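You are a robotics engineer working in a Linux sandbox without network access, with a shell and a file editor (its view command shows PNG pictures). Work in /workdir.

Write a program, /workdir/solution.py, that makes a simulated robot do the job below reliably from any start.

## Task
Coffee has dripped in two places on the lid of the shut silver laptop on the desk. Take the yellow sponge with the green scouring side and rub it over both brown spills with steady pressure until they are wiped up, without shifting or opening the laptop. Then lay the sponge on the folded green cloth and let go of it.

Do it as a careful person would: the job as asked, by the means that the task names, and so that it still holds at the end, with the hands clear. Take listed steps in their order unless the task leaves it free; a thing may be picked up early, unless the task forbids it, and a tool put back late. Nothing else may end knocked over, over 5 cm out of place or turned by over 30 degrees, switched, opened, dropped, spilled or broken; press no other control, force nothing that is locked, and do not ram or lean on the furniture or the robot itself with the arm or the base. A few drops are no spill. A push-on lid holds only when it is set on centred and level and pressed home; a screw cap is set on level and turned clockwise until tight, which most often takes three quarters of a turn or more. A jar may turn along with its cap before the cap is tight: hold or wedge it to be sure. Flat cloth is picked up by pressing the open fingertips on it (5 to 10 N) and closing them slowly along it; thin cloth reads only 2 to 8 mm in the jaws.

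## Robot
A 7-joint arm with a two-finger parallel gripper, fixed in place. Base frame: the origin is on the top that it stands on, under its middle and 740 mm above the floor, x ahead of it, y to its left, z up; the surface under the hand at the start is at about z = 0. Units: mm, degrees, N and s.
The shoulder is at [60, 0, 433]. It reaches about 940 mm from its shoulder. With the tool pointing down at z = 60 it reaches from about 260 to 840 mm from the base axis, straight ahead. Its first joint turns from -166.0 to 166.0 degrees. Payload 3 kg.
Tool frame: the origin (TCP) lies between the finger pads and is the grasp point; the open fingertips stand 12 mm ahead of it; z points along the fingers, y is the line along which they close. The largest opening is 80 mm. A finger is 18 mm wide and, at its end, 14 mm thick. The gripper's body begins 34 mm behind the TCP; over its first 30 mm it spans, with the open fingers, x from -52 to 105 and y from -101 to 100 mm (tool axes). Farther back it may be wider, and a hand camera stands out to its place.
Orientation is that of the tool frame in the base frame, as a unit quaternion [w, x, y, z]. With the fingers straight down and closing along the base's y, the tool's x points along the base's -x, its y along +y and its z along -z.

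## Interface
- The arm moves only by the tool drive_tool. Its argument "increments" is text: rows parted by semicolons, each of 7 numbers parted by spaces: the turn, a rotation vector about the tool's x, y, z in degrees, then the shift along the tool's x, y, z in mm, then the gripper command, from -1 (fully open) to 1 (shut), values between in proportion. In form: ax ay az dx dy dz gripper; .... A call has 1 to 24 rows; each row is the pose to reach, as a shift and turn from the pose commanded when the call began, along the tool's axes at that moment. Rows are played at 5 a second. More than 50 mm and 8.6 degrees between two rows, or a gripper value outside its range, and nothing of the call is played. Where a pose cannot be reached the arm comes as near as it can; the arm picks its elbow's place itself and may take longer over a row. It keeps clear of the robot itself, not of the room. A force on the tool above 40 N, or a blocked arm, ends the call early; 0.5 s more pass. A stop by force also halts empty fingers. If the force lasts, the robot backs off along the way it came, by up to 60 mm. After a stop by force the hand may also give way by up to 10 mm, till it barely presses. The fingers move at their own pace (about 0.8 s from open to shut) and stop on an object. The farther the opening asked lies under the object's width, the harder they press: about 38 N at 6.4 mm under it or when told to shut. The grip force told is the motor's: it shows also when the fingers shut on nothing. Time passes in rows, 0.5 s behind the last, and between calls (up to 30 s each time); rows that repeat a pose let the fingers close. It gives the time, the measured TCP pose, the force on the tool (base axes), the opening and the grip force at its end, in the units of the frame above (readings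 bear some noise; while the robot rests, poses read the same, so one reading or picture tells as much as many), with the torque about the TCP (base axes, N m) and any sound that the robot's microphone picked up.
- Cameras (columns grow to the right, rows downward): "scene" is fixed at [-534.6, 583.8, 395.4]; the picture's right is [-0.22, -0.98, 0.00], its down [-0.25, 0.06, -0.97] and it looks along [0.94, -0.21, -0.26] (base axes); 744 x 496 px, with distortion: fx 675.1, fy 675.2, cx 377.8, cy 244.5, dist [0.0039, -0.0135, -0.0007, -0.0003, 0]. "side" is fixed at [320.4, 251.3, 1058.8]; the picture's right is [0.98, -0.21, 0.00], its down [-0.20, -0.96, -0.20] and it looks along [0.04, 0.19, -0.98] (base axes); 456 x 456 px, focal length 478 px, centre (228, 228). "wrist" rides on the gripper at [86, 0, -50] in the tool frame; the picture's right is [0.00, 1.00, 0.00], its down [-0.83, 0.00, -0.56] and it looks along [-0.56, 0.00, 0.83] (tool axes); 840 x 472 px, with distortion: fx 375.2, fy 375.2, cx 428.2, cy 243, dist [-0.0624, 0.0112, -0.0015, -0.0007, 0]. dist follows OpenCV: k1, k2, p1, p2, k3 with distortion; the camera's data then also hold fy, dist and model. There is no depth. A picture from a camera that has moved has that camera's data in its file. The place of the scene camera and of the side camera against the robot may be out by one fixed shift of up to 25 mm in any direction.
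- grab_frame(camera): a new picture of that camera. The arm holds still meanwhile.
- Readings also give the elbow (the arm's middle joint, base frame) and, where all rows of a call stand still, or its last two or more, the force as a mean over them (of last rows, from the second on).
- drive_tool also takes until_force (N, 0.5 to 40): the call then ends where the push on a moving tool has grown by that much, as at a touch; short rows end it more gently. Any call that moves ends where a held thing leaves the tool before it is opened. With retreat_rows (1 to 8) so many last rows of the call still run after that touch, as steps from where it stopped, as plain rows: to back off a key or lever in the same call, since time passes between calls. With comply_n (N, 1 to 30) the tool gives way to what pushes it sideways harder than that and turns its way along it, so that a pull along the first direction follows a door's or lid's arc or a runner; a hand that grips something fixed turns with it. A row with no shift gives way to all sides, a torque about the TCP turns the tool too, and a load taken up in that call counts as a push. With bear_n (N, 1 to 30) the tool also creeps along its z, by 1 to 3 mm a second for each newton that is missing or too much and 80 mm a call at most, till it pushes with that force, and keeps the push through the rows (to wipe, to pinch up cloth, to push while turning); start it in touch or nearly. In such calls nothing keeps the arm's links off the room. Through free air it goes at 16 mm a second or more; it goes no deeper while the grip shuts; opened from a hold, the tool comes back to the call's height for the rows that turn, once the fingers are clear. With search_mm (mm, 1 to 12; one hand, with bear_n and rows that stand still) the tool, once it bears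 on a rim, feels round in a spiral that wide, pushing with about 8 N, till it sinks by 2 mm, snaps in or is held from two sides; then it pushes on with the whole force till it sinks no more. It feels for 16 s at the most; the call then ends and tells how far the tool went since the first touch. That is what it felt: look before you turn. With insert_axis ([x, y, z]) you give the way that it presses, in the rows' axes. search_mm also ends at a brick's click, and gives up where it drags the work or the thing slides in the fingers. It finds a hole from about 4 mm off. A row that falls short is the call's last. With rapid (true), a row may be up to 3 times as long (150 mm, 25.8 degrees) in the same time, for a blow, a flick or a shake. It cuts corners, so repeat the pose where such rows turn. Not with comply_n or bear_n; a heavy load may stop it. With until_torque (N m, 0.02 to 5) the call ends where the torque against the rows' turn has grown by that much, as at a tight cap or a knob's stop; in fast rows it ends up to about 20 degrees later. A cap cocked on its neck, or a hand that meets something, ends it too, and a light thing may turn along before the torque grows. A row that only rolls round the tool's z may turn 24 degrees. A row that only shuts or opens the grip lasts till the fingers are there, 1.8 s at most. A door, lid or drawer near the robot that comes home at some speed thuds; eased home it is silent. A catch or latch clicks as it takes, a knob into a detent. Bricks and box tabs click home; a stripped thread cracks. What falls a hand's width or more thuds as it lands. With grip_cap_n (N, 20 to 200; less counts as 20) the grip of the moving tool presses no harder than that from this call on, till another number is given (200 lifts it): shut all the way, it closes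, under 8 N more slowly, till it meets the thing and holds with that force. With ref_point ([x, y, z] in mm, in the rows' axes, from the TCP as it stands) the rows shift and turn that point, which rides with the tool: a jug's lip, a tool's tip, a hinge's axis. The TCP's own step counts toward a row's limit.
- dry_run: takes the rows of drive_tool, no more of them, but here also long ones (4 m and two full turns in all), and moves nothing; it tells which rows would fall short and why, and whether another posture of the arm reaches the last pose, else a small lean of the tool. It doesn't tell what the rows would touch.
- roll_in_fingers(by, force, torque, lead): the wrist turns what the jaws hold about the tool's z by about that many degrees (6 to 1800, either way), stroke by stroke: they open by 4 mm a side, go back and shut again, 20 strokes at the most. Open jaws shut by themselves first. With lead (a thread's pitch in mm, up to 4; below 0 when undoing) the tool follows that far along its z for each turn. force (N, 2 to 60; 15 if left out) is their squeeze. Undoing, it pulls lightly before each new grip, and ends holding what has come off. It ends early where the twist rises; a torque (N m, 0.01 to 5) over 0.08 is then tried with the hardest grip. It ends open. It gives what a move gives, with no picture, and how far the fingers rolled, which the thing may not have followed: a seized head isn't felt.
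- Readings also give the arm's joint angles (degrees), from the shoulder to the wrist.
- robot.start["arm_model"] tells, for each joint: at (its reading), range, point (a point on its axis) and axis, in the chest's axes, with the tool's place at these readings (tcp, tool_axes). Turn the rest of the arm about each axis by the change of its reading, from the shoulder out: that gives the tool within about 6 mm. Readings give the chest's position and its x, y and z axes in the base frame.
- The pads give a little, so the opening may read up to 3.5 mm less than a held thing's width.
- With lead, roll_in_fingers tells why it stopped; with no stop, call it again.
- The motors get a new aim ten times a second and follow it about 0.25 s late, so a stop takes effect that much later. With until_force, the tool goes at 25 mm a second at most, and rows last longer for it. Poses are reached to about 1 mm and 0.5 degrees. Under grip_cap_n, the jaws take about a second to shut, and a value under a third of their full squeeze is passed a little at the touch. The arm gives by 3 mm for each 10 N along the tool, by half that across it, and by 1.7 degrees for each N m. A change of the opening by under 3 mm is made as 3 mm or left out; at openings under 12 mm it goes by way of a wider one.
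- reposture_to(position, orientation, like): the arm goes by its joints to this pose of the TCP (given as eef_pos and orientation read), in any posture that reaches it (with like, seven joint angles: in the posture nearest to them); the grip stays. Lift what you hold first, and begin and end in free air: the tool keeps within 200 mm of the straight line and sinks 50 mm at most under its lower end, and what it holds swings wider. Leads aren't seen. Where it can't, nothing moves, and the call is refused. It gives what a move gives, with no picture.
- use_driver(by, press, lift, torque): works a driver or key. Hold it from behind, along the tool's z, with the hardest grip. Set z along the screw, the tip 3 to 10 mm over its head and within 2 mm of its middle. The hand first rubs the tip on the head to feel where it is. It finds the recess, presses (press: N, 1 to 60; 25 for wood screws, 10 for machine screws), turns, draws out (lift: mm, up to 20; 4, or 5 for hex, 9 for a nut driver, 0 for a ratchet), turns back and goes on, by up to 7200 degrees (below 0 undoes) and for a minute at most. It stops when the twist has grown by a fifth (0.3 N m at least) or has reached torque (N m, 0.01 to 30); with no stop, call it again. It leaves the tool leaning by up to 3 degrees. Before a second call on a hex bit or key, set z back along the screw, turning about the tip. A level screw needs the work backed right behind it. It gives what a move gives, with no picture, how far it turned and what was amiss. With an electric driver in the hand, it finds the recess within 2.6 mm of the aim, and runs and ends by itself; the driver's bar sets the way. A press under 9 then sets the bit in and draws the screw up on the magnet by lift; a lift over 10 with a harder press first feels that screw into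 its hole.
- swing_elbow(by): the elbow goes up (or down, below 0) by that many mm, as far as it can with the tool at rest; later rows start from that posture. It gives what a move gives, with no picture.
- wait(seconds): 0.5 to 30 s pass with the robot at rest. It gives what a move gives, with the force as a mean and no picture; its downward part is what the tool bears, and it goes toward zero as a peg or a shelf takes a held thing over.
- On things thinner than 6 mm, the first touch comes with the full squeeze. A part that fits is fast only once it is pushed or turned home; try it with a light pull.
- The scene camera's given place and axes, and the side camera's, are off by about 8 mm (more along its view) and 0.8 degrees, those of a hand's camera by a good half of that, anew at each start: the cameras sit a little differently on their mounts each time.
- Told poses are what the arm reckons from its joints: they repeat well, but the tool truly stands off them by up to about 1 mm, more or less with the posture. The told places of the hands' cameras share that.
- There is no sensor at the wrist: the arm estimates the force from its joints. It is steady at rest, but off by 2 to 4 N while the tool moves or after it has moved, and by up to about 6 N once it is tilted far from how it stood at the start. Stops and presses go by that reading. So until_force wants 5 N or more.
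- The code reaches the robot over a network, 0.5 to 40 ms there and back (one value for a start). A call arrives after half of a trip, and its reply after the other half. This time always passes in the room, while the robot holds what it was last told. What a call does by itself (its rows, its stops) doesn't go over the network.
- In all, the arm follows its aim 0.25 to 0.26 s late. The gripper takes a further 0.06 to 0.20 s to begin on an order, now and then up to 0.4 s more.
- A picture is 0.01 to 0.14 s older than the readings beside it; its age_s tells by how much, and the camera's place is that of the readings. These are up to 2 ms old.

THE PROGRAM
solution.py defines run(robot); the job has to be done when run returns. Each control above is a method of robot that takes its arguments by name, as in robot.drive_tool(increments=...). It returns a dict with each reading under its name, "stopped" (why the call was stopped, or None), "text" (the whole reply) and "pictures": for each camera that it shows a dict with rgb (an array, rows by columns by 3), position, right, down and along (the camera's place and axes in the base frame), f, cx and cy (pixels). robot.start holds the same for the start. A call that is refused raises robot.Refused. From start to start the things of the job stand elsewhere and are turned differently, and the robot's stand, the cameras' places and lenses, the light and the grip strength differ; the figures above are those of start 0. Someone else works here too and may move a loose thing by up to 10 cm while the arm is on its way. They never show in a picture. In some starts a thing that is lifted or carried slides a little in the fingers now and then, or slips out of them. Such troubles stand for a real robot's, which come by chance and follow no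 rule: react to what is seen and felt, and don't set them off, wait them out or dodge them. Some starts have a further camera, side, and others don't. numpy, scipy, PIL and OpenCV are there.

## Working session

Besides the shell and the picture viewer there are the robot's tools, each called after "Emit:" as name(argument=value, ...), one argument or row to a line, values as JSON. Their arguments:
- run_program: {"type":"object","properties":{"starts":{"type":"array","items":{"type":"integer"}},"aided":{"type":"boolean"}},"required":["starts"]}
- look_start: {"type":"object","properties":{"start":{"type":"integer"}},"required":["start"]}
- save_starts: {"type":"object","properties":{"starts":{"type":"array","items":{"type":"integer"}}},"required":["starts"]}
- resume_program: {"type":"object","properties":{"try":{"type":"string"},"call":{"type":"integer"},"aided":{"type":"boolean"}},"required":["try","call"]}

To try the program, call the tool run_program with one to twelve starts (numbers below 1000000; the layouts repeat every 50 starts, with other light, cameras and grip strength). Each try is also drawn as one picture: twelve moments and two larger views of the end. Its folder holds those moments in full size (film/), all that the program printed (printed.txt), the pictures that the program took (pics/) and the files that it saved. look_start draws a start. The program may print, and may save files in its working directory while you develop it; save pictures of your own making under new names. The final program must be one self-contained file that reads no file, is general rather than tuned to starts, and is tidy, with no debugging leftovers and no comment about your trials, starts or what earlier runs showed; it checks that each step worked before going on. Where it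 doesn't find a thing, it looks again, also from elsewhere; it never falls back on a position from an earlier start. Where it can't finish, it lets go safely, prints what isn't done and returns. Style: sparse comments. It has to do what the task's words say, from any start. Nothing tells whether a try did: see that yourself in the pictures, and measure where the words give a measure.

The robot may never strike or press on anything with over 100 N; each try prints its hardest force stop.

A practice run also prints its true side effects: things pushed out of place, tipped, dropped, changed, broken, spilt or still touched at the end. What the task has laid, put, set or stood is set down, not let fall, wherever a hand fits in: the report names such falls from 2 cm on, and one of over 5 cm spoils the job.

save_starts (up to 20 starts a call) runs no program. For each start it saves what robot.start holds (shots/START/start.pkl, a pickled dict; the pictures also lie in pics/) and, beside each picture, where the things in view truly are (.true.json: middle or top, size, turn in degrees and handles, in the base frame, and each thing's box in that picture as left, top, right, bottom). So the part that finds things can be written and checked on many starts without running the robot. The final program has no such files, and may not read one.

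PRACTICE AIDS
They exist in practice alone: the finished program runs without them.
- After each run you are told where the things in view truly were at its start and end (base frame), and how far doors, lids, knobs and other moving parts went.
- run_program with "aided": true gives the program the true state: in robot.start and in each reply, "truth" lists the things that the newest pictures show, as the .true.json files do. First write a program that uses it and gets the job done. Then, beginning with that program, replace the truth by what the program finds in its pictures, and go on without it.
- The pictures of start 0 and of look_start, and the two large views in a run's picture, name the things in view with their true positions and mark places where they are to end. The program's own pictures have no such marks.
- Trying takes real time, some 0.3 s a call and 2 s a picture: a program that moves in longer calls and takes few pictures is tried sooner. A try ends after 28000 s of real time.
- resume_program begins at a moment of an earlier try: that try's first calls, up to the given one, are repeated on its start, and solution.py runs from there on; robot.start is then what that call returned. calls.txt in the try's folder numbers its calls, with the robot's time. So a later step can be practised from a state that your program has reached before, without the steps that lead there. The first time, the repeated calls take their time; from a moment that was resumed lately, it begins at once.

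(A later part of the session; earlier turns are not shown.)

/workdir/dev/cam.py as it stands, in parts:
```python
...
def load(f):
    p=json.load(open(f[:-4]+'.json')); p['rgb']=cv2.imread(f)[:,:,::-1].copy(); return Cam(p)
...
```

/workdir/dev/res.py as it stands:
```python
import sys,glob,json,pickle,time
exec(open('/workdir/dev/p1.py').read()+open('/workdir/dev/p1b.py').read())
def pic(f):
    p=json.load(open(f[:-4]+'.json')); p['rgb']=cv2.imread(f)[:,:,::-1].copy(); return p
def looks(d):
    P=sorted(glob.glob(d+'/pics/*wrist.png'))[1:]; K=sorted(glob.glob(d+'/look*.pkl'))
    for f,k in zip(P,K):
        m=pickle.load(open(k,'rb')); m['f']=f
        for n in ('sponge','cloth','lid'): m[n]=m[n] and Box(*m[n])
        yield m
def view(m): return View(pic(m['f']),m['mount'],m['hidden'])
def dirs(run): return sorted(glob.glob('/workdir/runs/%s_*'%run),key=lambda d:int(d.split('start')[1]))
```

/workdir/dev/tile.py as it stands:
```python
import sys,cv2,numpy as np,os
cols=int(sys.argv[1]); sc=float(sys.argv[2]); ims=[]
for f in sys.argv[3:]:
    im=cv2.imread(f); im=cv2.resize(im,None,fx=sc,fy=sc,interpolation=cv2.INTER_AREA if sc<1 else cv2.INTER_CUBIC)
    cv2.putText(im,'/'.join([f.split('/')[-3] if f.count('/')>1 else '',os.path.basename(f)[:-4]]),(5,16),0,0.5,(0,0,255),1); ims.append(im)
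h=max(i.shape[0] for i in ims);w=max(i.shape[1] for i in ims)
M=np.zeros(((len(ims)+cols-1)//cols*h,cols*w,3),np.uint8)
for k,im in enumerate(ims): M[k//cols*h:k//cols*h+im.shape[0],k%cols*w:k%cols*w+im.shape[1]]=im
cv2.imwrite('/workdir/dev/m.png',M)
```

Emit:
run_program(
  starts=[51,156,161,169,186,1007,2014,3026,4031,5015,6039,7022],
)

```text
start 51: the program ran to its end; ended at 189 s after 120 calls; force stops 0; side effects: none; picture: runs/025_start51/film.png
truly, at the start (base frame, mm): sponge middle [365.0, 437.0, 16.0]; folded cleaning cloth middle [610.0, 648.0, 10.0], turned -43.0 degrees; laptop lid middle [418.0, 233.0, 24.0], turned to -0.0 degrees (shut 0.0, open 125.0); laptop middle [419.0, 232.0, 8.0], turned -135.0 degrees; computer mouse middle [233.0, 67.0, 17.0], turned -53.0 degrees
truly, at the end (base frame, mm): sponge middle [608.0, 646.0, 36.0]; folded cleaning cloth middle [610.0, 648.0, 10.0], turned -43.0 degrees; laptop lid middle [418.0, 233.0, 24.0], turned to -0.0 degrees (shut 0.0, open 125.0); laptop middle [419.0, 232.0, 8.0], turned -135.0 degrees; computer mouse middle [233.0, 67.0, 17.0], turned -53.0 degrees; document envelope middle [789.0, 443.0, 222.0], turned -134.0 degrees; agenda middle [791.0, 435.0, 207.0], turned -134.0 degrees; document envelope middle [788.0, 448.0, 155.0], turned -136.0 degrees; report middle [796.0, 438.0, 197.0], turned -133.0 degrees; magazine middle [796.0, 437.0, 215.0], turned -134.0 degrees; stuffed envelope middle [800.0, 439.0, 227.0], turned -138.0 degrees; time book middle [796.0, 439.0, 135.0], turned -133.0 degrees; stuffed envelope middle [798.0, 453.0, 161.0], turned -132.0 degrees; magazine middle [791.0, 433.0, 97.0], turned -133.0 degrees; stuffed envelope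 middle [795.0, 447.0, 103.0], turned -136.0 degrees; diary middle [792.0, 445.0, 88.0], turned -135.0 degrees
truly, parts that move: laptop lid turns from 0 (shut) to 125 (open) degrees: -0 at the start, -0 to -0 on the way, -0 at the end; desk window left crank turns from 0 (shut) to 1440 (open) degrees: 0 at the start, 0 to 0 on the way, 0 at the end

start 156: the program ran to its end; ended at 201 s after 133 calls; force stops 0; side effects: none; picture: runs/025_start156/film.png
truly, at the start (base frame, mm): sponge middle [310.0, 436.0, 16.0]; folded cleaning cloth middle [563.0, 693.0, 10.0], turned 28.0 degrees; laptop lid middle [347.0, 233.0, 24.0], turned to -0.0 degrees (shut 0.0, open 125.0); laptop middle [348.0, 232.0, 8.0], turned -135.0 degrees
truly, at the end (base frame, mm): sponge middle [561.0, 694.0, 36.0]; folded cleaning cloth middle [563.0, 693.0, 10.0], turned 28.0 degrees; laptop lid middle [347.0, 233.0, 24.0], turned to -0.0 degrees (shut 0.0, open 125.0); laptop middle [348.0, 232.0, 8.0], turned -135.0 degrees; document envelope middle [718.0, 443.0, 222.0], turned -134.0 degrees; agenda middle [721.0, 435.0, 207.0], turned -134.0 degrees; document envelope middle [718.0, 448.0, 155.0], turned -136.0 degrees; report middle [725.0, 438.0, 197.0], turned -133.0 degrees; magazine middle [726.0, 437.0, 215.0], turned -134.0 degrees; stuffed envelope middle [729.0, 439.0, 227.0], turned -138.0 degrees; stuffed envelope middle [727.0, 453.0, 161.0], turned -132.0 degrees; time book middle [725.0, 439.0, 135.0], turned -133.0 degrees; magazine middle [720.0, 433.0, 97.0], turned -133.0 degrees; stuffed envelope middle [725.0, 447.0, 103.0], turned -136.0 degrees; diary middle [721.0, 445.0, 88.0], turned -135.0 degrees; report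 middle [734.0, 445.0, 145.0], turned -133.0 degrees
truly, parts that move: laptop lid turns from 0 (shut) to 125 (open) degrees: -0 at the start, -0 to -0 on the way, -0 at the end; desk window left crank turns from 0 (shut) to 1440 (open) degrees: 0 at the start, 0 to 0 on the way, 0 at the end

start 161: the program ran to its end; ended at 205 s after 131 calls; force stops 0; side effects: none; picture: runs/025_start161/film.png
truly, at the start (base frame, mm): sponge middle [444.0, 505.0, 16.0]; folded cleaning cloth middle [561.0, 707.0, 10.0], turned 156.0 degrees; laptop lid middle [347.0, 233.0, 24.0], turned to -0.0 degrees (shut 0.0, open 125.0); laptop middle [348.0, 232.0, 8.0], turned -135.0 degrees; desk window left crank middle [599.0, -12.0, 365.0], turned to 0.0 degrees (shut 0.0, open 1440.0); computer mouse middle [162.0, 67.0, 17.0], turned -53.0 degrees; document envelope middle [718.0, 444.0, 222.0], turned -134.0 degrees; agenda middle [720.0, 435.0, 207.0], turned -134.0 degrees; pencil middle [363.0, -84.0, 82.0], turned -90.0 degrees; magazine middle [726.0, 438.0, 215.0], turned -134.0 degrees; stuffed envelope middle [729.0, 439.0, 227.0], turned -138.0 degrees; report middle [725.0, 438.0, 197.0], turned -133.0 degrees; ballpoint pen middle [381.0, -91.0, 78.0], turned -150.0 degrees; ballpoint pen middle [346.0, -93.0, 78.0], turned -30.0 degrees; document envelope middle [718.0, 448.0, 155.0], turned -136.0 degrees; stuffed envelope middle [727.0, 454.0, 161.0], turned -132.0 degrees
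truly, at the end (base frame, mm): sponge middle [555.0, 697.0, 36.0]; folded cleaning cloth middle [561.0, 707.0, 10.0], turned 156.0 degrees; laptop lid middle [347.0, 233.0, 24.0], turned to -0.0 degrees (shut 0.0, open 125.0); laptop middle [348.0, 232.0, 8.0], turned -135.0 degrees; document envelope middle [718.0, 444.0, 222.0], turned -134.0 degrees; agenda middle [720.0, 435.0, 207.0], turned -134.0 degrees; document envelope middle [718.0, 448.0, 155.0], turned -136.0 degrees; report middle [725.0, 438.0, 197.0], turned -133.0 degrees; magazine middle [726.0, 438.0, 215.0], turned -134.0 degrees; stuffed envelope middle [729.0, 439.0, 227.0], turned -138.0 degrees; stuffed envelope middle [727.0, 454.0, 161.0], turned -132.0 degrees; time book middle [725.0, 439.0, 135.0], turned -133.0 degrees; magazine middle [720.0, 433.0, 97.0], turned -133.0 degrees; stuffed envelope middle [724.0, 447.0, 103.0], turned -136.0 degrees; diary middle [721.0, 445.0, 88.0], turned -135.0 degrees; report middle [734.0, 446.0, 145.0], turned -133.0 degrees
truly, parts that move: laptop lid turns from 0 (shut) to 125 (open) degrees: -0 at the start, -0 to -0 on the way, -0 at the end; desk window left crank turns from 0 (shut) to 1440 (open) degrees: 0 at the start, 0 to 0 on the way, 0 at the end

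start 169: the program ran to its end; ended at 204 s after 125 calls; force stops 0; side effects: none; picture: runs/025_start169/film.png
truly, at the start (base frame, mm): sponge middle [436.0, 543.0, 16.0]; folded cleaning cloth middle [626.0, 650.0, 10.0], turned 43.0 degrees; laptop lid middle [383.0, 197.0, 24.0], turned to -0.0 degrees (shut 0.0, open 125.0); laptop middle [383.0, 197.0, 8.0], turned -135.0 degrees; computer mouse middle [197.0, 32.0, 17.0], turned -53.0 degrees
truly, at the end (base frame, mm): sponge middle [613.0, 651.0, 37.0]; folded cleaning cloth middle [622.0, 642.0, 10.0], turned 45.0 degrees; laptop lid middle [383.0, 197.0, 24.0], turned to -0.0 degrees (shut 0.0, open 125.0); laptop middle [383.0, 197.0, 8.0], turned -135.0 degrees; document envelope middle [754.0, 408.0, 222.0], turned -134.0 degrees; agenda middle [756.0, 399.0, 207.0], turned -134.0 degrees; document envelope middle [753.0, 412.0, 155.0], turned -136.0 degrees; report middle [761.0, 403.0, 197.0], turned -133.0 degrees; magazine middle [761.0, 402.0, 215.0], turned -134.0 degrees; stuffed envelope middle [765.0, 403.0, 227.0], turned -137.0 degrees; stuffed envelope middle [763.0, 418.0, 161.0], turned -132.0 degrees; time book middle [761.0, 403.0, 135.0], turned -133.0 degrees; magazine middle [756.0, 398.0, 97.0], turned -133.0 degrees; stuffed envelope middle [760.0, 411.0, 103.0], turned -136.0 degrees; diary middle [757.0, 410.0, 88.0], turned -135.0 degrees; report middle [770.0, 410.0, 145.0], turned -132.0 degrees
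truly, parts that move: laptop lid turns from 0 (shut) to 125 (open) degrees: -0 at the start, -0 to -0 on the way, -0 at the end; desk window left crank turns from 0 (shut) to 1440 (open) degrees: 0 at the start, 0 to 0 on the way, 0 at the end

start 186: the program ran to its end; ended at 184 s after 120 calls; force stops 0; side effects: none; picture: runs/025_start186/film.png
truly, at the start (base frame, mm): sponge middle [396.0, 82.0, 16.0]; folded cleaning cloth middle [921.0, 40.0, 10.0], turned -2.0 degrees; laptop lid middle [460.0, -131.0, 24.0], turned to -0.0 degrees (shut 0.0, open 125.0); laptop middle [460.0, -132.0, 8.0], turned 180.0 degrees; desk window left crank middle [465.0, -482.0, 365.0], turned to 0.0 degrees (shut 0.0, open 1440.0); computer mouse middle [212.0, -117.0, 17.0], turned -98.0 degrees; pencil middle [247.0, -366.0, 82.0], turned -135.0 degrees; ballpoint pen middle [255.0, -384.0, 78.0], turned 165.0 degrees; ballpoint pen middle [228.0, -361.0, 78.0], turned -75.0 degrees; document envelope middle [871.0, -244.0, 222.0], turned -179.0 degrees; agenda middle [867.0, -252.0, 207.0], turned -179.0 degrees; magazine middle [872.0, -254.0, 215.0], turned -179.0 degrees; stuffed envelope middle [876.0, -255.0, 227.0], turned 177.0 degrees; report middle [873.0, -253.0, 197.0], turned -178.0 degrees; ballpoint pen middle [215.0, -376.0, 78.0], turned -15.0 degrees; document envelope middle [874.0, -241.0, 155.0], turned 179.0 degrees
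truly, at the end (base frame, mm): sponge middle [913.0, 47.0, 37.0]; folded cleaning cloth middle [921.0, 40.0, 10.0], turned -2.0 degrees; laptop lid middle [460.0, -131.0, 24.0], turned to -0.0 degrees (shut 0.0, open 125.0); laptop middle [460.0, -132.0, 8.0], turned 180.0 degrees; computer mouse middle [212.0, -117.0, 17.0], turned -98.0 degrees; document envelope middle [871.0, -244.0, 222.0], turned -179.0 degrees; document envelope middle [874.0, -241.0, 155.0], turned 179.0 degrees; agenda middle [867.0, -252.0, 207.0], turned -179.0 degrees; report middle [873.0, -253.0, 197.0], turned -178.0 degrees; magazine middle [872.0, -254.0, 215.0], turned -179.0 degrees; stuffed envelope middle [885.0, -244.0, 161.0], turned -177.0 degrees; stuffed envelope middle [876.0, -255.0, 227.0], turned 177.0 degrees; time book middle [873.0, -253.0, 135.0], turned -178.0 degrees; magazine middle [865.0, -253.0, 97.0], turned -178.0 degrees; stuffed envelope middle [878.0, -247.0, 103.0], turned 179.0 degrees; diary middle [875.0, -246.0, 88.0], turned -180.0 degrees
truly, parts that move: laptop lid turns from 0 (shut) to 125 (open) degrees: -0 at the start, -0 to -0 on the way, -0 at the end; desk window left crank turns from 0 (shut) to 1440 (open) degrees: 0 at the start, 0 to 0 on the way, 0 at the end

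start 1007: the program ran to its end; ended at 181 s after 117 calls; force stops 0; side effects: none; picture: runs/025_start1007/film.png
truly, at the start (base frame, mm): sponge middle [311.0, 429.0, 16.0]; folded cleaning cloth middle [630.0, 651.0, 10.0], turned 132.0 degrees; laptop lid middle [418.0, 233.0, 24.0], turned to -0.0 degrees (shut 0.0, open 125.0); laptop middle [419.0, 232.0, 8.0], turned -135.0 degrees; desk window left crank middle [670.0, -12.0, 365.0], turned to 0.0 degrees (shut 0.0, open 1440.0); agenda middle [791.0, 435.0, 207.0], turned -134.0 degrees; document envelope middle [789.0, 444.0, 222.0], turned -134.0 degrees; magazine middle [796.0, 438.0, 215.0], turned -134.0 degrees; report middle [796.0, 439.0, 197.0], turned -133.0 degrees; stuffed envelope middle [800.0, 439.0, 227.0], turned -138.0 degrees; document envelope middle [788.0, 448.0, 155.0], turned -136.0 degrees; pencil middle [434.0, -84.0, 82.0], turned -90.0 degrees; time book middle [796.0, 439.0, 135.0], turned -133.0 degrees; stuffed envelope middle [798.0, 454.0, 161.0], turned -132.0 degrees; ballpoint pen middle [452.0, -91.0, 78.0], turned -150.0 degrees; magazine middle [791.0, 433.0, 97.0], turned -133.0 degrees
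truly, at the end (base frame, mm): sponge middle [624.0, 646.0, 36.0]; folded cleaning cloth middle [630.0, 651.0, 10.0], turned 132.0 degrees; laptop lid middle [418.0, 233.0, 24.0], turned to -0.0 degrees (shut 0.0, open 125.0); laptop middle [419.0, 232.0, 8.0], turned -135.0 degrees; computer mouse middle [233.0, 67.0, 17.0], turned -53.0 degrees; document envelope middle [789.0, 444.0, 222.0], turned -134.0 degrees; agenda middle [791.0, 435.0, 207.0], turned -134.0 degrees; document envelope middle [788.0, 448.0, 155.0], turned -136.0 degrees; report middle [796.0, 439.0, 197.0], turned -133.0 degrees; magazine middle [796.0, 438.0, 215.0], turned -134.0 degrees; stuffed envelope middle [800.0, 439.0, 227.0], turned -138.0 degrees; time book middle [796.0, 439.0, 135.0], turned -133.0 degrees; stuffed envelope middle [798.0, 454.0, 161.0], turned -132.0 degrees; magazine middle [791.0, 433.0, 97.0], turned -133.0 degrees; stuffed envelope middle [795.0, 447.0, 103.0], turned -136.0 degrees; diary middle [792.0, 445.0, 88.0], turned -135.0 degrees
truly, parts that move: laptop lid turns from 0 (shut) to 125 (open) degrees: -0 at the start, -0 to -0 on the way, -0 at the end; desk window left crank turns from 0 (shut) to 1440 (open) degrees: 0 at the start, 0 to 0 on the way, 0 at the end

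start 2014: the program ran to its end; ended at 184 s after 119 calls; force stops 0; side effects: none; picture: runs/025_start2014/film.png
truly, at the start (base frame, mm): sponge middle [265.0, 424.0, 16.0]; folded cleaning cloth middle [558.0, 655.0, 10.0], turned 151.0 degrees; desk window left crank middle [635.0, 23.0, 365.0], turned to 0.0 degrees (shut 0.0, open 1440.0); pencil middle [398.0, -49.0, 82.0], turned -90.0 degrees; ballpoint pen middle [416.0, -56.0, 78.0], turned -150.0 degrees; ballpoint pen middle [381.0, -58.0, 78.0], turned -30.0 degrees; ballpoint pen middle [418.0, -76.0, 78.0], turned 150.0 degrees; laptop lid middle [382.0, 268.0, 24.0], turned to -0.0 degrees (shut 0.0, open 125.0); pencil middle [401.0, -85.0, 82.0], turned 90.0 degrees; ballpoint pen middle [383.0, -78.0, 78.0], turned 30.0 degrees; laptop middle [383.0, 267.0, 8.0], turned -135.0 degrees; pen mug middle [388.0, -79.0, 52.0], turned -45.0 degrees; computer mouse middle [197.0, 103.0, 17.0], turned -53.0 degrees; phone stand middle [264.0, -158.0, 43.0], turned -135.0 degrees; agenda middle [756.0, 470.0, 207.0], turned -134.0 degrees; document envelope middle [753.0, 479.0, 222.0], turned -134.0 degrees
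truly, at the end (base frame, mm): sponge middle [556.0, 650.0, 36.0]; folded cleaning cloth middle [558.0, 655.0, 10.0], turned 151.0 degrees; laptop lid middle [382.0, 268.0, 24.0], turned to -0.0 degrees (shut 0.0, open 125.0); laptop middle [383.0, 267.0, 8.0], turned -135.0 degrees; computer mouse middle [197.0, 103.0, 17.0], turned -53.0 degrees; document envelope middle [753.0, 479.0, 222.0], turned -134.0 degrees; agenda middle [756.0, 470.0, 207.0], turned -134.0 degrees; document envelope middle [753.0, 483.0, 155.0], turned -136.0 degrees; report middle [761.0, 474.0, 197.0], turned -133.0 degrees; magazine middle [761.0, 473.0, 215.0], turned -134.0 degrees; stuffed envelope middle [764.0, 474.0, 227.0], turned -138.0 degrees; time book middle [761.0, 474.0, 135.0], turned -133.0 degrees; stuffed envelope middle [763.0, 489.0, 161.0], turned -132.0 degrees; magazine middle [755.0, 469.0, 97.0], turned -133.0 degrees; stuffed envelope middle [760.0, 483.0, 103.0], turned -136.0 degrees; diary middle [757.0, 481.0, 88.0], turned -135.0 degrees
truly, parts that move: desk window left crank turns from 0 (shut) to 1440 (open) degrees: 0 at the start, 0 to 0 on the way, 0 at the end; laptop lid turns from 0 (shut) to 125 (open) degrees: -0 at the start, -0 to -0 on the way, -0 at the end

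start 3026: the program ran to its end; ended at 189 s after 119 calls; force stops 0; side effects: none; picture: runs/025_start3026/film.png
truly, at the start (base frame, mm): sponge middle [341.0, 516.0, 16.0]; folded cleaning cloth middle [563.0, 677.0, 10.0], turned -13.0 degrees; laptop lid middle [347.0, 233.0, 24.0], turned to -0.0 degrees (shut 0.0, open 125.0); laptop middle [348.0, 232.0, 8.0], turned -135.0 degrees; desk window left crank middle [599.0, -12.0, 365.0], turned to 0.0 degrees (shut 0.0, open 1440.0); pencil middle [363.0, -84.0, 82.0], turned -90.0 degrees; ballpoint pen middle [381.0, -91.0, 78.0], turned -150.0 degrees; ballpoint pen middle [346.0, -93.0, 78.0], turned -30.0 degrees; agenda middle [720.0, 435.0, 207.0], turned -134.0 degrees; document envelope middle [718.0, 444.0, 222.0], turned -134.0 degrees; magazine middle [726.0, 438.0, 215.0], turned -134.0 degrees; report middle [725.0, 438.0, 197.0], turned -133.0 degrees; stuffed envelope middle [729.0, 439.0, 227.0], turned -138.0 degrees; ballpoint pen middle [382.0, -111.0, 78.0], turned 150.0 degrees; document envelope middle [718.0, 448.0, 155.0], turned -136.0 degrees; computer mouse middle [162.0, 67.0, 17.0], turned -53.0 degrees
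truly, at the end (base frame, mm): sponge middle [563.0, 674.0, 36.0]; folded cleaning cloth middle [563.0, 677.0, 10.0], turned -13.0 degrees; laptop lid middle [347.0, 233.0, 24.0], turned to -0.0 degrees (shut 0.0, open 125.0); laptop middle [348.0, 232.0, 8.0], turned -135.0 degrees; document envelope middle [718.0, 444.0, 222.0], turned -134.0 degrees; agenda middle [720.0, 435.0, 207.0], turned -134.0 degrees; document envelope middle [718.0, 448.0, 155.0], turned -136.0 degrees; report middle [725.0, 438.0, 197.0], turned -133.0 degrees; magazine middle [726.0, 438.0, 215.0], turned -134.0 degrees; stuffed envelope middle [729.0, 439.0, 227.0], turned -138.0 degrees; stuffed envelope middle [727.0, 454.0, 161.0], turned -132.0 degrees; time book middle [725.0, 439.0, 135.0], turned -133.0 degrees; magazine middle [720.0, 433.0, 97.0], turned -133.0 degrees; stuffed envelope middle [724.0, 447.0, 103.0], turned -136.0 degrees; diary middle [721.0, 445.0, 88.0], turned -135.0 degrees; report middle [734.0, 446.0, 145.0], turned -133.0 degrees
truly, parts that move: laptop lid turns from 0 (shut) to 125 (open) degrees: -0 at the start, -0 to -0 on the way, -0 at the end; desk window left crank turns from 0 (shut) to 1440 (open) degrees: 0 at the start, 0 to 0 on the way, 0 at the end

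start 4031: the program ran to its end; ended at 185 s after 119 calls; force stops 0; side effects: none; picture: runs/025_start4031/film.png
truly, at the start (base frame, mm): sponge middle [230.0, 317.0, 16.0]; folded cleaning cloth middle [589.0, 610.0, 10.0], turned -70.0 degrees; laptop lid middle [382.0, 197.0, 24.0], turned to -0.0 degrees (shut 0.0, open 125.0); document envelope middle [753.0, 408.0, 222.0], turned -134.0 degrees; agenda middle [756.0, 400.0, 207.0], turned -134.0 degrees; magazine middle [761.0, 402.0, 215.0], turned -134.0 degrees; stuffed envelope middle [764.0, 404.0, 227.0], turned -138.0 degrees; laptop middle [383.0, 197.0, 8.0], turned -135.0 degrees; report middle [761.0, 403.0, 197.0], turned -133.0 degrees; document envelope middle [753.0, 413.0, 155.0], turned -136.0 degrees; stuffed envelope middle [763.0, 418.0, 161.0], turned -132.0 degrees; time book middle [761.0, 404.0, 135.0], turned -133.0 degrees; report middle [770.0, 410.0, 145.0], turned -133.0 degrees; magazine middle [755.0, 398.0, 97.0], turned -133.0 degrees; stuffed envelope middle [760.0, 412.0, 103.0], turned -136.0 degrees; diary middle [757.0, 410.0, 88.0], turned -135.0 degrees
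truly, at the end (base frame, mm): sponge middle [593.0, 603.0, 36.0]; folded cleaning cloth middle [589.0, 610.0, 10.0], turned -70.0 degrees; laptop lid middle [382.0, 197.0, 24.0], turned to -0.0 degrees (shut 0.0, open 125.0); laptop middle [383.0, 197.0, 8.0], turned -135.0 degrees; document envelope middle [753.0, 408.0, 222.0], turned -134.0 degrees; agenda middle [756.0, 400.0, 207.0], turned -134.0 degrees; document envelope middle [753.0, 413.0, 155.0], turned -136.0 degrees; report middle [761.0, 403.0, 197.0], turned -133.0 degrees; magazine middle [761.0, 402.0, 215.0], turned -134.0 degrees; stuffed envelope middle [764.0, 404.0, 227.0], turned -138.0 degrees; stuffed envelope middle [763.0, 418.0, 161.0], turned -132.0 degrees; time book middle [761.0, 404.0, 135.0], turned -133.0 degrees; magazine middle [755.0, 398.0, 97.0], turned -133.0 degrees; stuffed envelope middle [760.0, 412.0, 103.0], turned -136.0 degrees; diary middle [757.0, 410.0, 88.0], turned -135.0 degrees; report middle [770.0, 410.0, 145.0], turned -133.0 degrees
truly, parts that move: laptop lid turns from 0 (shut) to 125 (open) degrees: -0 at the start, -0 to -0 on the way, -0 at the end; desk window left crank turns from 0 (shut) to 1440 (open) degrees: 0 at the start, 0 to 0 on the way, 0 at the end

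start 5015: the program ran to its end; ended at 180 s after 116 calls; force stops 0; side effects: none; picture: runs/025_start5015/film.png
truly, at the start (base frame, mm): sponge middle [266.0, 355.0, 16.0]; folded cleaning cloth middle [546.0, 583.0, 10.0], turned 41.0 degrees; laptop lid middle [383.0, 197.0, 24.0], turned to -0.0 degrees (shut 0.0, open 125.0); laptop middle [383.0, 197.0, 8.0], turned -135.0 degrees; computer mouse middle [197.0, 32.0, 17.0], turned -53.0 degrees
truly, at the end (base frame, mm): sponge middle [546.0, 590.0, 37.0]; folded cleaning cloth middle [546.0, 583.0, 10.0], turned 41.0 degrees; laptop lid middle [383.0, 197.0, 24.0], turned to -0.0 degrees (shut 0.0, open 125.0); laptop middle [383.0, 197.0, 8.0], turned -135.0 degrees; document envelope middle [754.0, 408.0, 222.0], turned -134.0 degrees; document envelope middle [753.0, 412.0, 155.0], turned -136.0 degrees; agenda middle [756.0, 399.0, 207.0], turned -134.0 degrees; report middle [761.0, 403.0, 197.0], turned -133.0 degrees; magazine middle [761.0, 402.0, 215.0], turned -134.0 degrees; stuffed envelope middle [763.0, 418.0, 161.0], turned -132.0 degrees; stuffed envelope middle [764.0, 403.0, 227.0], turned -138.0 degrees; time book middle [761.0, 403.0, 135.0], turned -133.0 degrees; magazine middle [756.0, 398.0, 97.0], turned -133.0 degrees; stuffed envelope middle [760.0, 412.0, 103.0], turned -136.0 degrees; diary middle [757.0, 410.0, 88.0], turned -135.0 degrees; report middle [770.0, 410.0, 145.0], turned -133.0 degrees
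truly, parts that move: laptop lid turns from 0 (shut) to 125 (open) degrees: -0 at the start, -0 to -0 on the way, -0 at the end; desk window left crank turns from 0 (shut) to 1440 (open) degrees: 0 at the start, 0 to 0 on the way, 0 at the end

start 6039: the program ran to its end; ended at 182 s after 116 calls; force stops 0; side effects: none; picture: runs/025_start6039/film.png
truly, at the start (base frame, mm): sponge middle [322.0, 404.0, 16.0]; folded cleaning cloth middle [527.0, 595.0, 10.0], turned -12.0 degrees; pencil middle [434.0, -84.0, 82.0], turned -90.0 degrees; ballpoint pen middle [452.0, -91.0, 78.0], turned -150.0 degrees; ballpoint pen middle [453.0, -112.0, 78.0], turned 150.0 degrees; ballpoint pen middle [417.0, -94.0, 78.0], turned -30.0 degrees; pencil middle [436.0, -121.0, 82.0], turned 90.0 degrees; ballpoint pen middle [418.0, -114.0, 78.0], turned 30.0 degrees; desk window left crank middle [670.0, -12.0, 365.0], turned to 0.0 degrees (shut 0.0, open 1440.0); pen mug middle [423.0, -115.0, 52.0], turned -45.0 degrees; phone stand middle [300.0, -194.0, 43.0], turned -135.0 degrees; laptop lid middle [418.0, 233.0, 24.0], turned to -0.0 degrees (shut 0.0, open 125.0); laptop middle [419.0, 232.0, 8.0], turned -135.0 degrees; computer mouse middle [233.0, 67.0, 17.0], turned -53.0 degrees
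truly, at the end (base frame, mm): sponge middle [529.0, 591.0, 36.0]; folded cleaning cloth middle [527.0, 595.0, 10.0], turned -12.0 degrees; laptop lid middle [418.0, 233.0, 24.0], turned to -0.0 degrees (shut 0.0, open 125.0); laptop middle [419.0, 232.0, 8.0], turned -135.0 degrees; computer mouse middle [233.0, 67.0, 17.0], turned -53.0 degrees; document envelope middle [789.0, 443.0, 222.0], turned -134.0 degrees; agenda middle [791.0, 435.0, 207.0], turned -134.0 degrees; document envelope middle [788.0, 448.0, 155.0], turned -136.0 degrees; report middle [796.0, 438.0, 197.0], turned -133.0 degrees; magazine middle [796.0, 437.0, 215.0], turned -134.0 degrees
truly, parts that move: desk window left crank turns from 0 (shut) to 1440 (open) degrees: 0 at the start, 0 to 0 on the way, 0 at the end; laptop lid turns from 0 (shut) to 125 (open) degrees: -0 at the start, -0 to -0 on the way, -0 at the end

start 7022: the program ran to its end; ended at 180 s after 117 calls; force stops 0; side effects: none; picture: runs/025_start7022/film.png
truly, at the start (base frame, mm): sponge middle [214.0, 337.0, 16.0]; folded cleaning cloth middle [526.0, 593.0, 10.0], turned -89.0 degrees
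truly, at the end (base frame, mm): sponge middle [528.0, 591.0, 36.0]; folded cleaning cloth middle [526.0, 593.0, 10.0], turned -89.0 degrees; laptop lid middle [418.0, 233.0, 24.0], turned to -0.0 degrees (shut 0.0, open 125.0); laptop middle [419.0, 232.0, 8.0], turned -135.0 degrees; computer mouse middle [233.0, 67.0, 17.0], turned -53.0 degrees; document envelope middle [789.0, 443.0, 222.0], turned -134.0 degrees; agenda middle [791.0, 435.0, 207.0], turned -134.0 degrees; document envelope middle [788.0, 448.0, 155.0], turned -136.0 degrees; report middle [796.0, 438.0, 197.0], turned -133.0 degrees; magazine middle [796.0, 437.0, 215.0], turned -134.0 degrees
truly, parts that move: laptop lid turns from 0 (shut) to 125 (open) degrees: -0 at the start, -0 to -0 on the way, -0 at the end; desk window left crank turns from 0 (shut) to 1440 (open) degrees: 0 at the start, 0 to 0 on the way, 0 at the end
```

```bash
cd /workdir/dev && python3 lids2.py 025 | tr '\n' ' '; cut -c1-150 ../runs/025_start169/calls.txt | tail -22; cut -c1-150 ../runs/025_start169/calls.txt | sed -n 8,24p
```

```text
/workdir/runs/025_start51 [2, 2] /workdir/runs/025_start156 [2, 2] /workdir/runs/025_start161 [2, 2] /workdir/runs/025_start169 [2, 2] /workdir/runs/025_start186 [2, 2] /workdir/runs/025_start1007 [2, 2] /workdir/runs/025_start2014 [2, 2] /workdir/runs/025_start3026 [2, 2] /workdir/runs/025_start4031 [2, 2] /workdir/runs/025_start5015 [2, 2] /workdir/runs/025_start6039 [2, 2] /workdir/runs/025_start7022 [2, 2] 104 177.1 s grab_frame
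105 180.4 s drive_tool
106 181.7 s drive_tool
107 182.7 s drive_tool
108 182.7 s grab_frame
109 184.4 s drive_tool
110 184.5 s grab_frame
111 185.9 s drive_tool
112 186.8 s drive_tool
113 188.6 s drive_tool
114 190.1 s drive_tool
115 191.0 s drive_tool
116 191.1 s grab_frame
117 192.8 s drive_tool
118 192.9 s grab_frame
119 194.6 s drive_tool
120 196.2 s drive_tool
121 196.2 s grab_frame
122 200.3 s wait
123 200.4 s grab_frame
124 203.5 s drive_tool
125 204.5 s drive_tool
8 11.6 s drive_tool
9 11.6 s grab_frame
10 19.6 s drive_tool
11 24.4 s drive_tool
12 28.8 s drive_tool
13 28.8 s grab_frame
14 29.4 s dry_run
15 29.4 s dry_run
16 33.6 s drive_tool
17 33.6 s grab_frame
18 35.5 s drive_tool
19 37.4 s drive_tool
20 39.0 s drive_tool
21 40.3 s drive_tool
22 40.3 s grab_frame
23 43.7 s drive_tool
24 43.7 s grab_frame
```

View /workdir/dev/m.png

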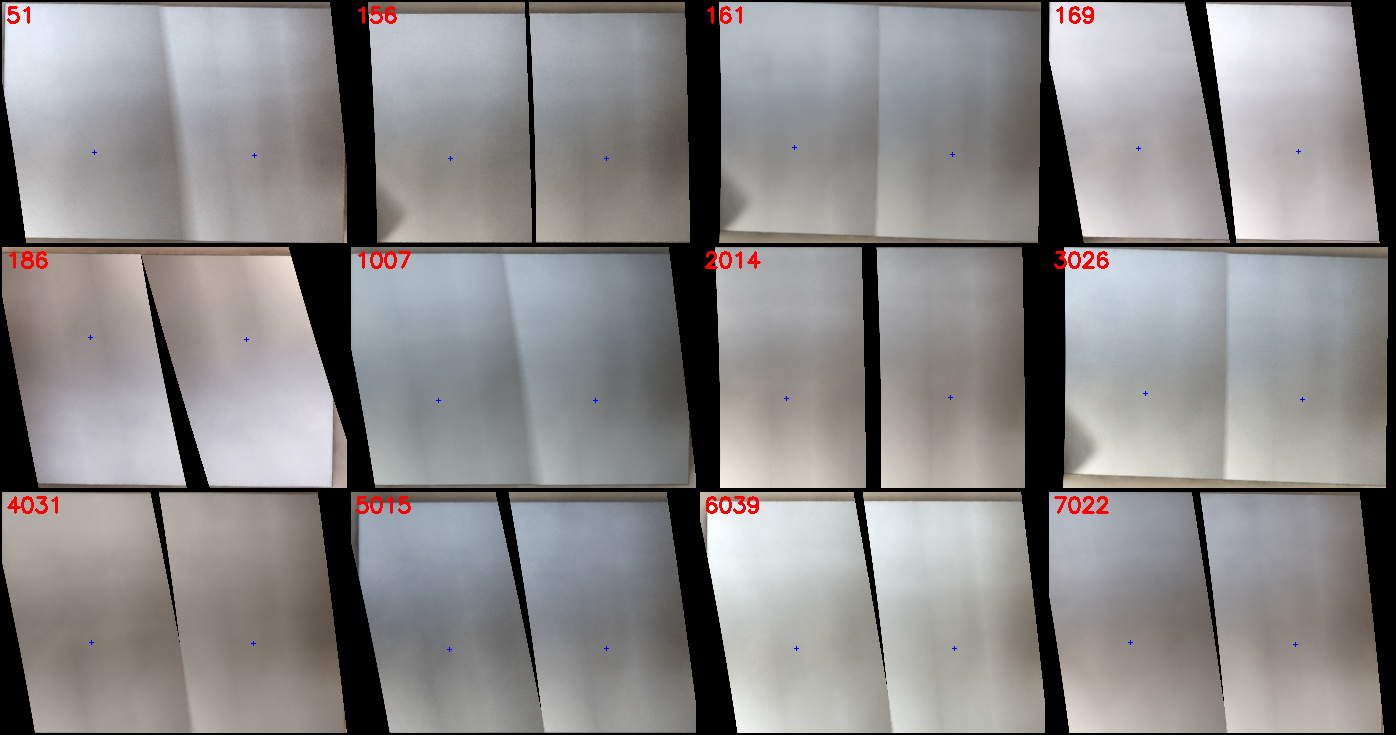

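View /workdir/runs/025_start169/film.png

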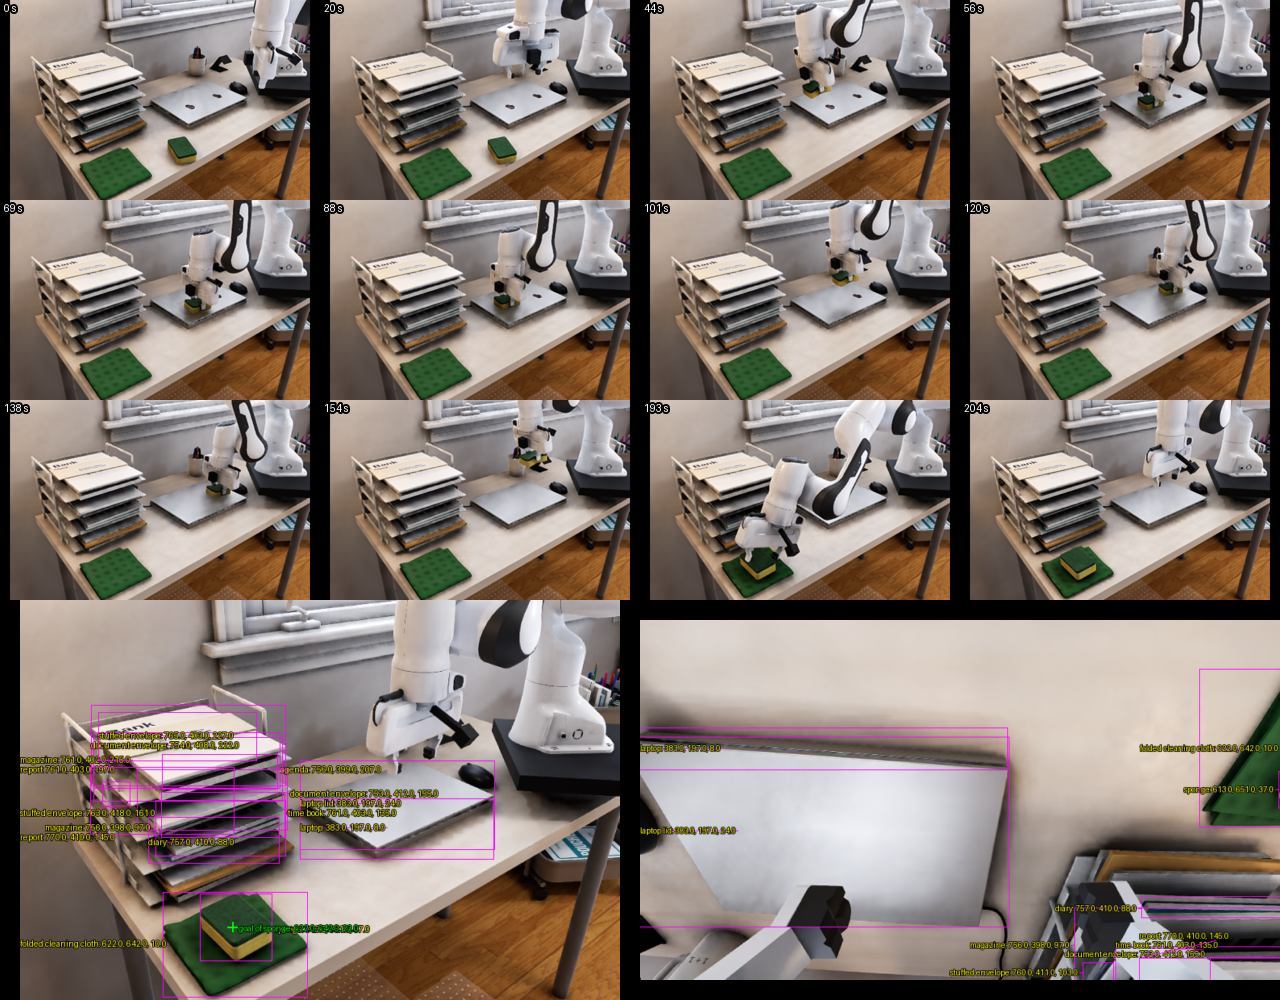

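```bash
cd /workdir/dev && python3 - <<'E'
import json,glob
for s in (19,21,15):
  for f in glob.glob(f'/workdir/shots/{s}/pics/*scene*.true.json'):
    t=json.load(open(f)); t=t if isinstance(t,list) else t.get('things',t)
    for x in t:
        if any(k in x['name'] for k in('stuffed','report','tray')): print(s,{k:v for k,v in x.items() if k not in('box','handles')})
E
ls ../runs/025_start169/pics | tail -24 | grep png; python3 tile.py 3 0.55 $(ls ../runs/025_start169/pics/*wrist.png | tail -8) ../runs/025_start169/film/10_*.png
```

```text
21 {'name': 'stuffed envelope', 'centre': [764.0, 403.0, 227.0], 'size': [241.0, 105.0, 4.0], 'yaw': -138.0, 'tilt': 0, 'foot_top_z': [225.0, 229.0]}
21 {'name': 'report', 'centre': [761.0, 403.0, 197.0], 'size': [216.0, 279.0, 12.0], 'yaw': -133.0, 'tilt': 0, 'foot_top_z': [191.0, 203.0]}
21 {'name': 'stuffed envelope', 'centre': [763.0, 418.0, 161.0], 'size': [241.0, 105.0, 4.0], 'yaw': -132.0, 'tilt': 0, 'foot_top_z': [159.0, 163.0]}
21 {'name': 'report', 'centre': [770.0, 410.0, 145.0], 'size': [216.0, 279.0, 12.0], 'yaw': -133.0, 'tilt': 0, 'foot_top_z': [139.0, 151.0]}
21 {'name': 'stuffed envelope', 'centre': [760.0, 412.0, 103.0], 'size': [241.0, 105.0, 4.0], 'yaw': -136.0, 'tilt': 0, 'foot_top_z': [101.0, 105.0]}
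15 {'name': 'stuffed envelope', 'centre': [764.0, 403.0, 227.0], 'size': [241.0, 105.0, 4.0], 'yaw': -138.0, 'tilt': 0, 'foot_top_z': [225.0, 229.0]}
15 {'name': 'report', 'centre': [761.0, 403.0, 197.0], 'size': [216.0, 279.0, 12.0], 'yaw': -133.0, 'tilt': 0, 'foot_top_z': [191.0, 203.0]}
15 {'name': 'stuffed envelope', 'centre': [763.0, 418.0, 161.0], 'size': [241.0, 105.0, 4.0], 'yaw': -132.0, 'tilt': 0, 'foot_top_z': [159.0, 163.0]}
15 {'name': 'report', 'centre': [770.0, 410.0, 145.0], 'size': [216.0, 279.0, 12.0], 'yaw': -133.0, 'tilt': 0, 'foot_top_z': [139.0, 151.0]}
15 {'name': 'stuffed envelope', 'centre': [760.0, 412.0, 103.0], 'size': [241.0, 105.0, 4.0], 'yaw': -136.0, 'tilt': 0, 'foot_top_z': [101.0, 105.0]}
073_wrist.png
076_wrist.png
118_wrist.png
120_wrist.png
124_wrist.png
126_wrist.png
131_wrist.png
133_wrist.png
139_wrist.png
142_wrist.png
145_wrist.png
147_wrist.png
```

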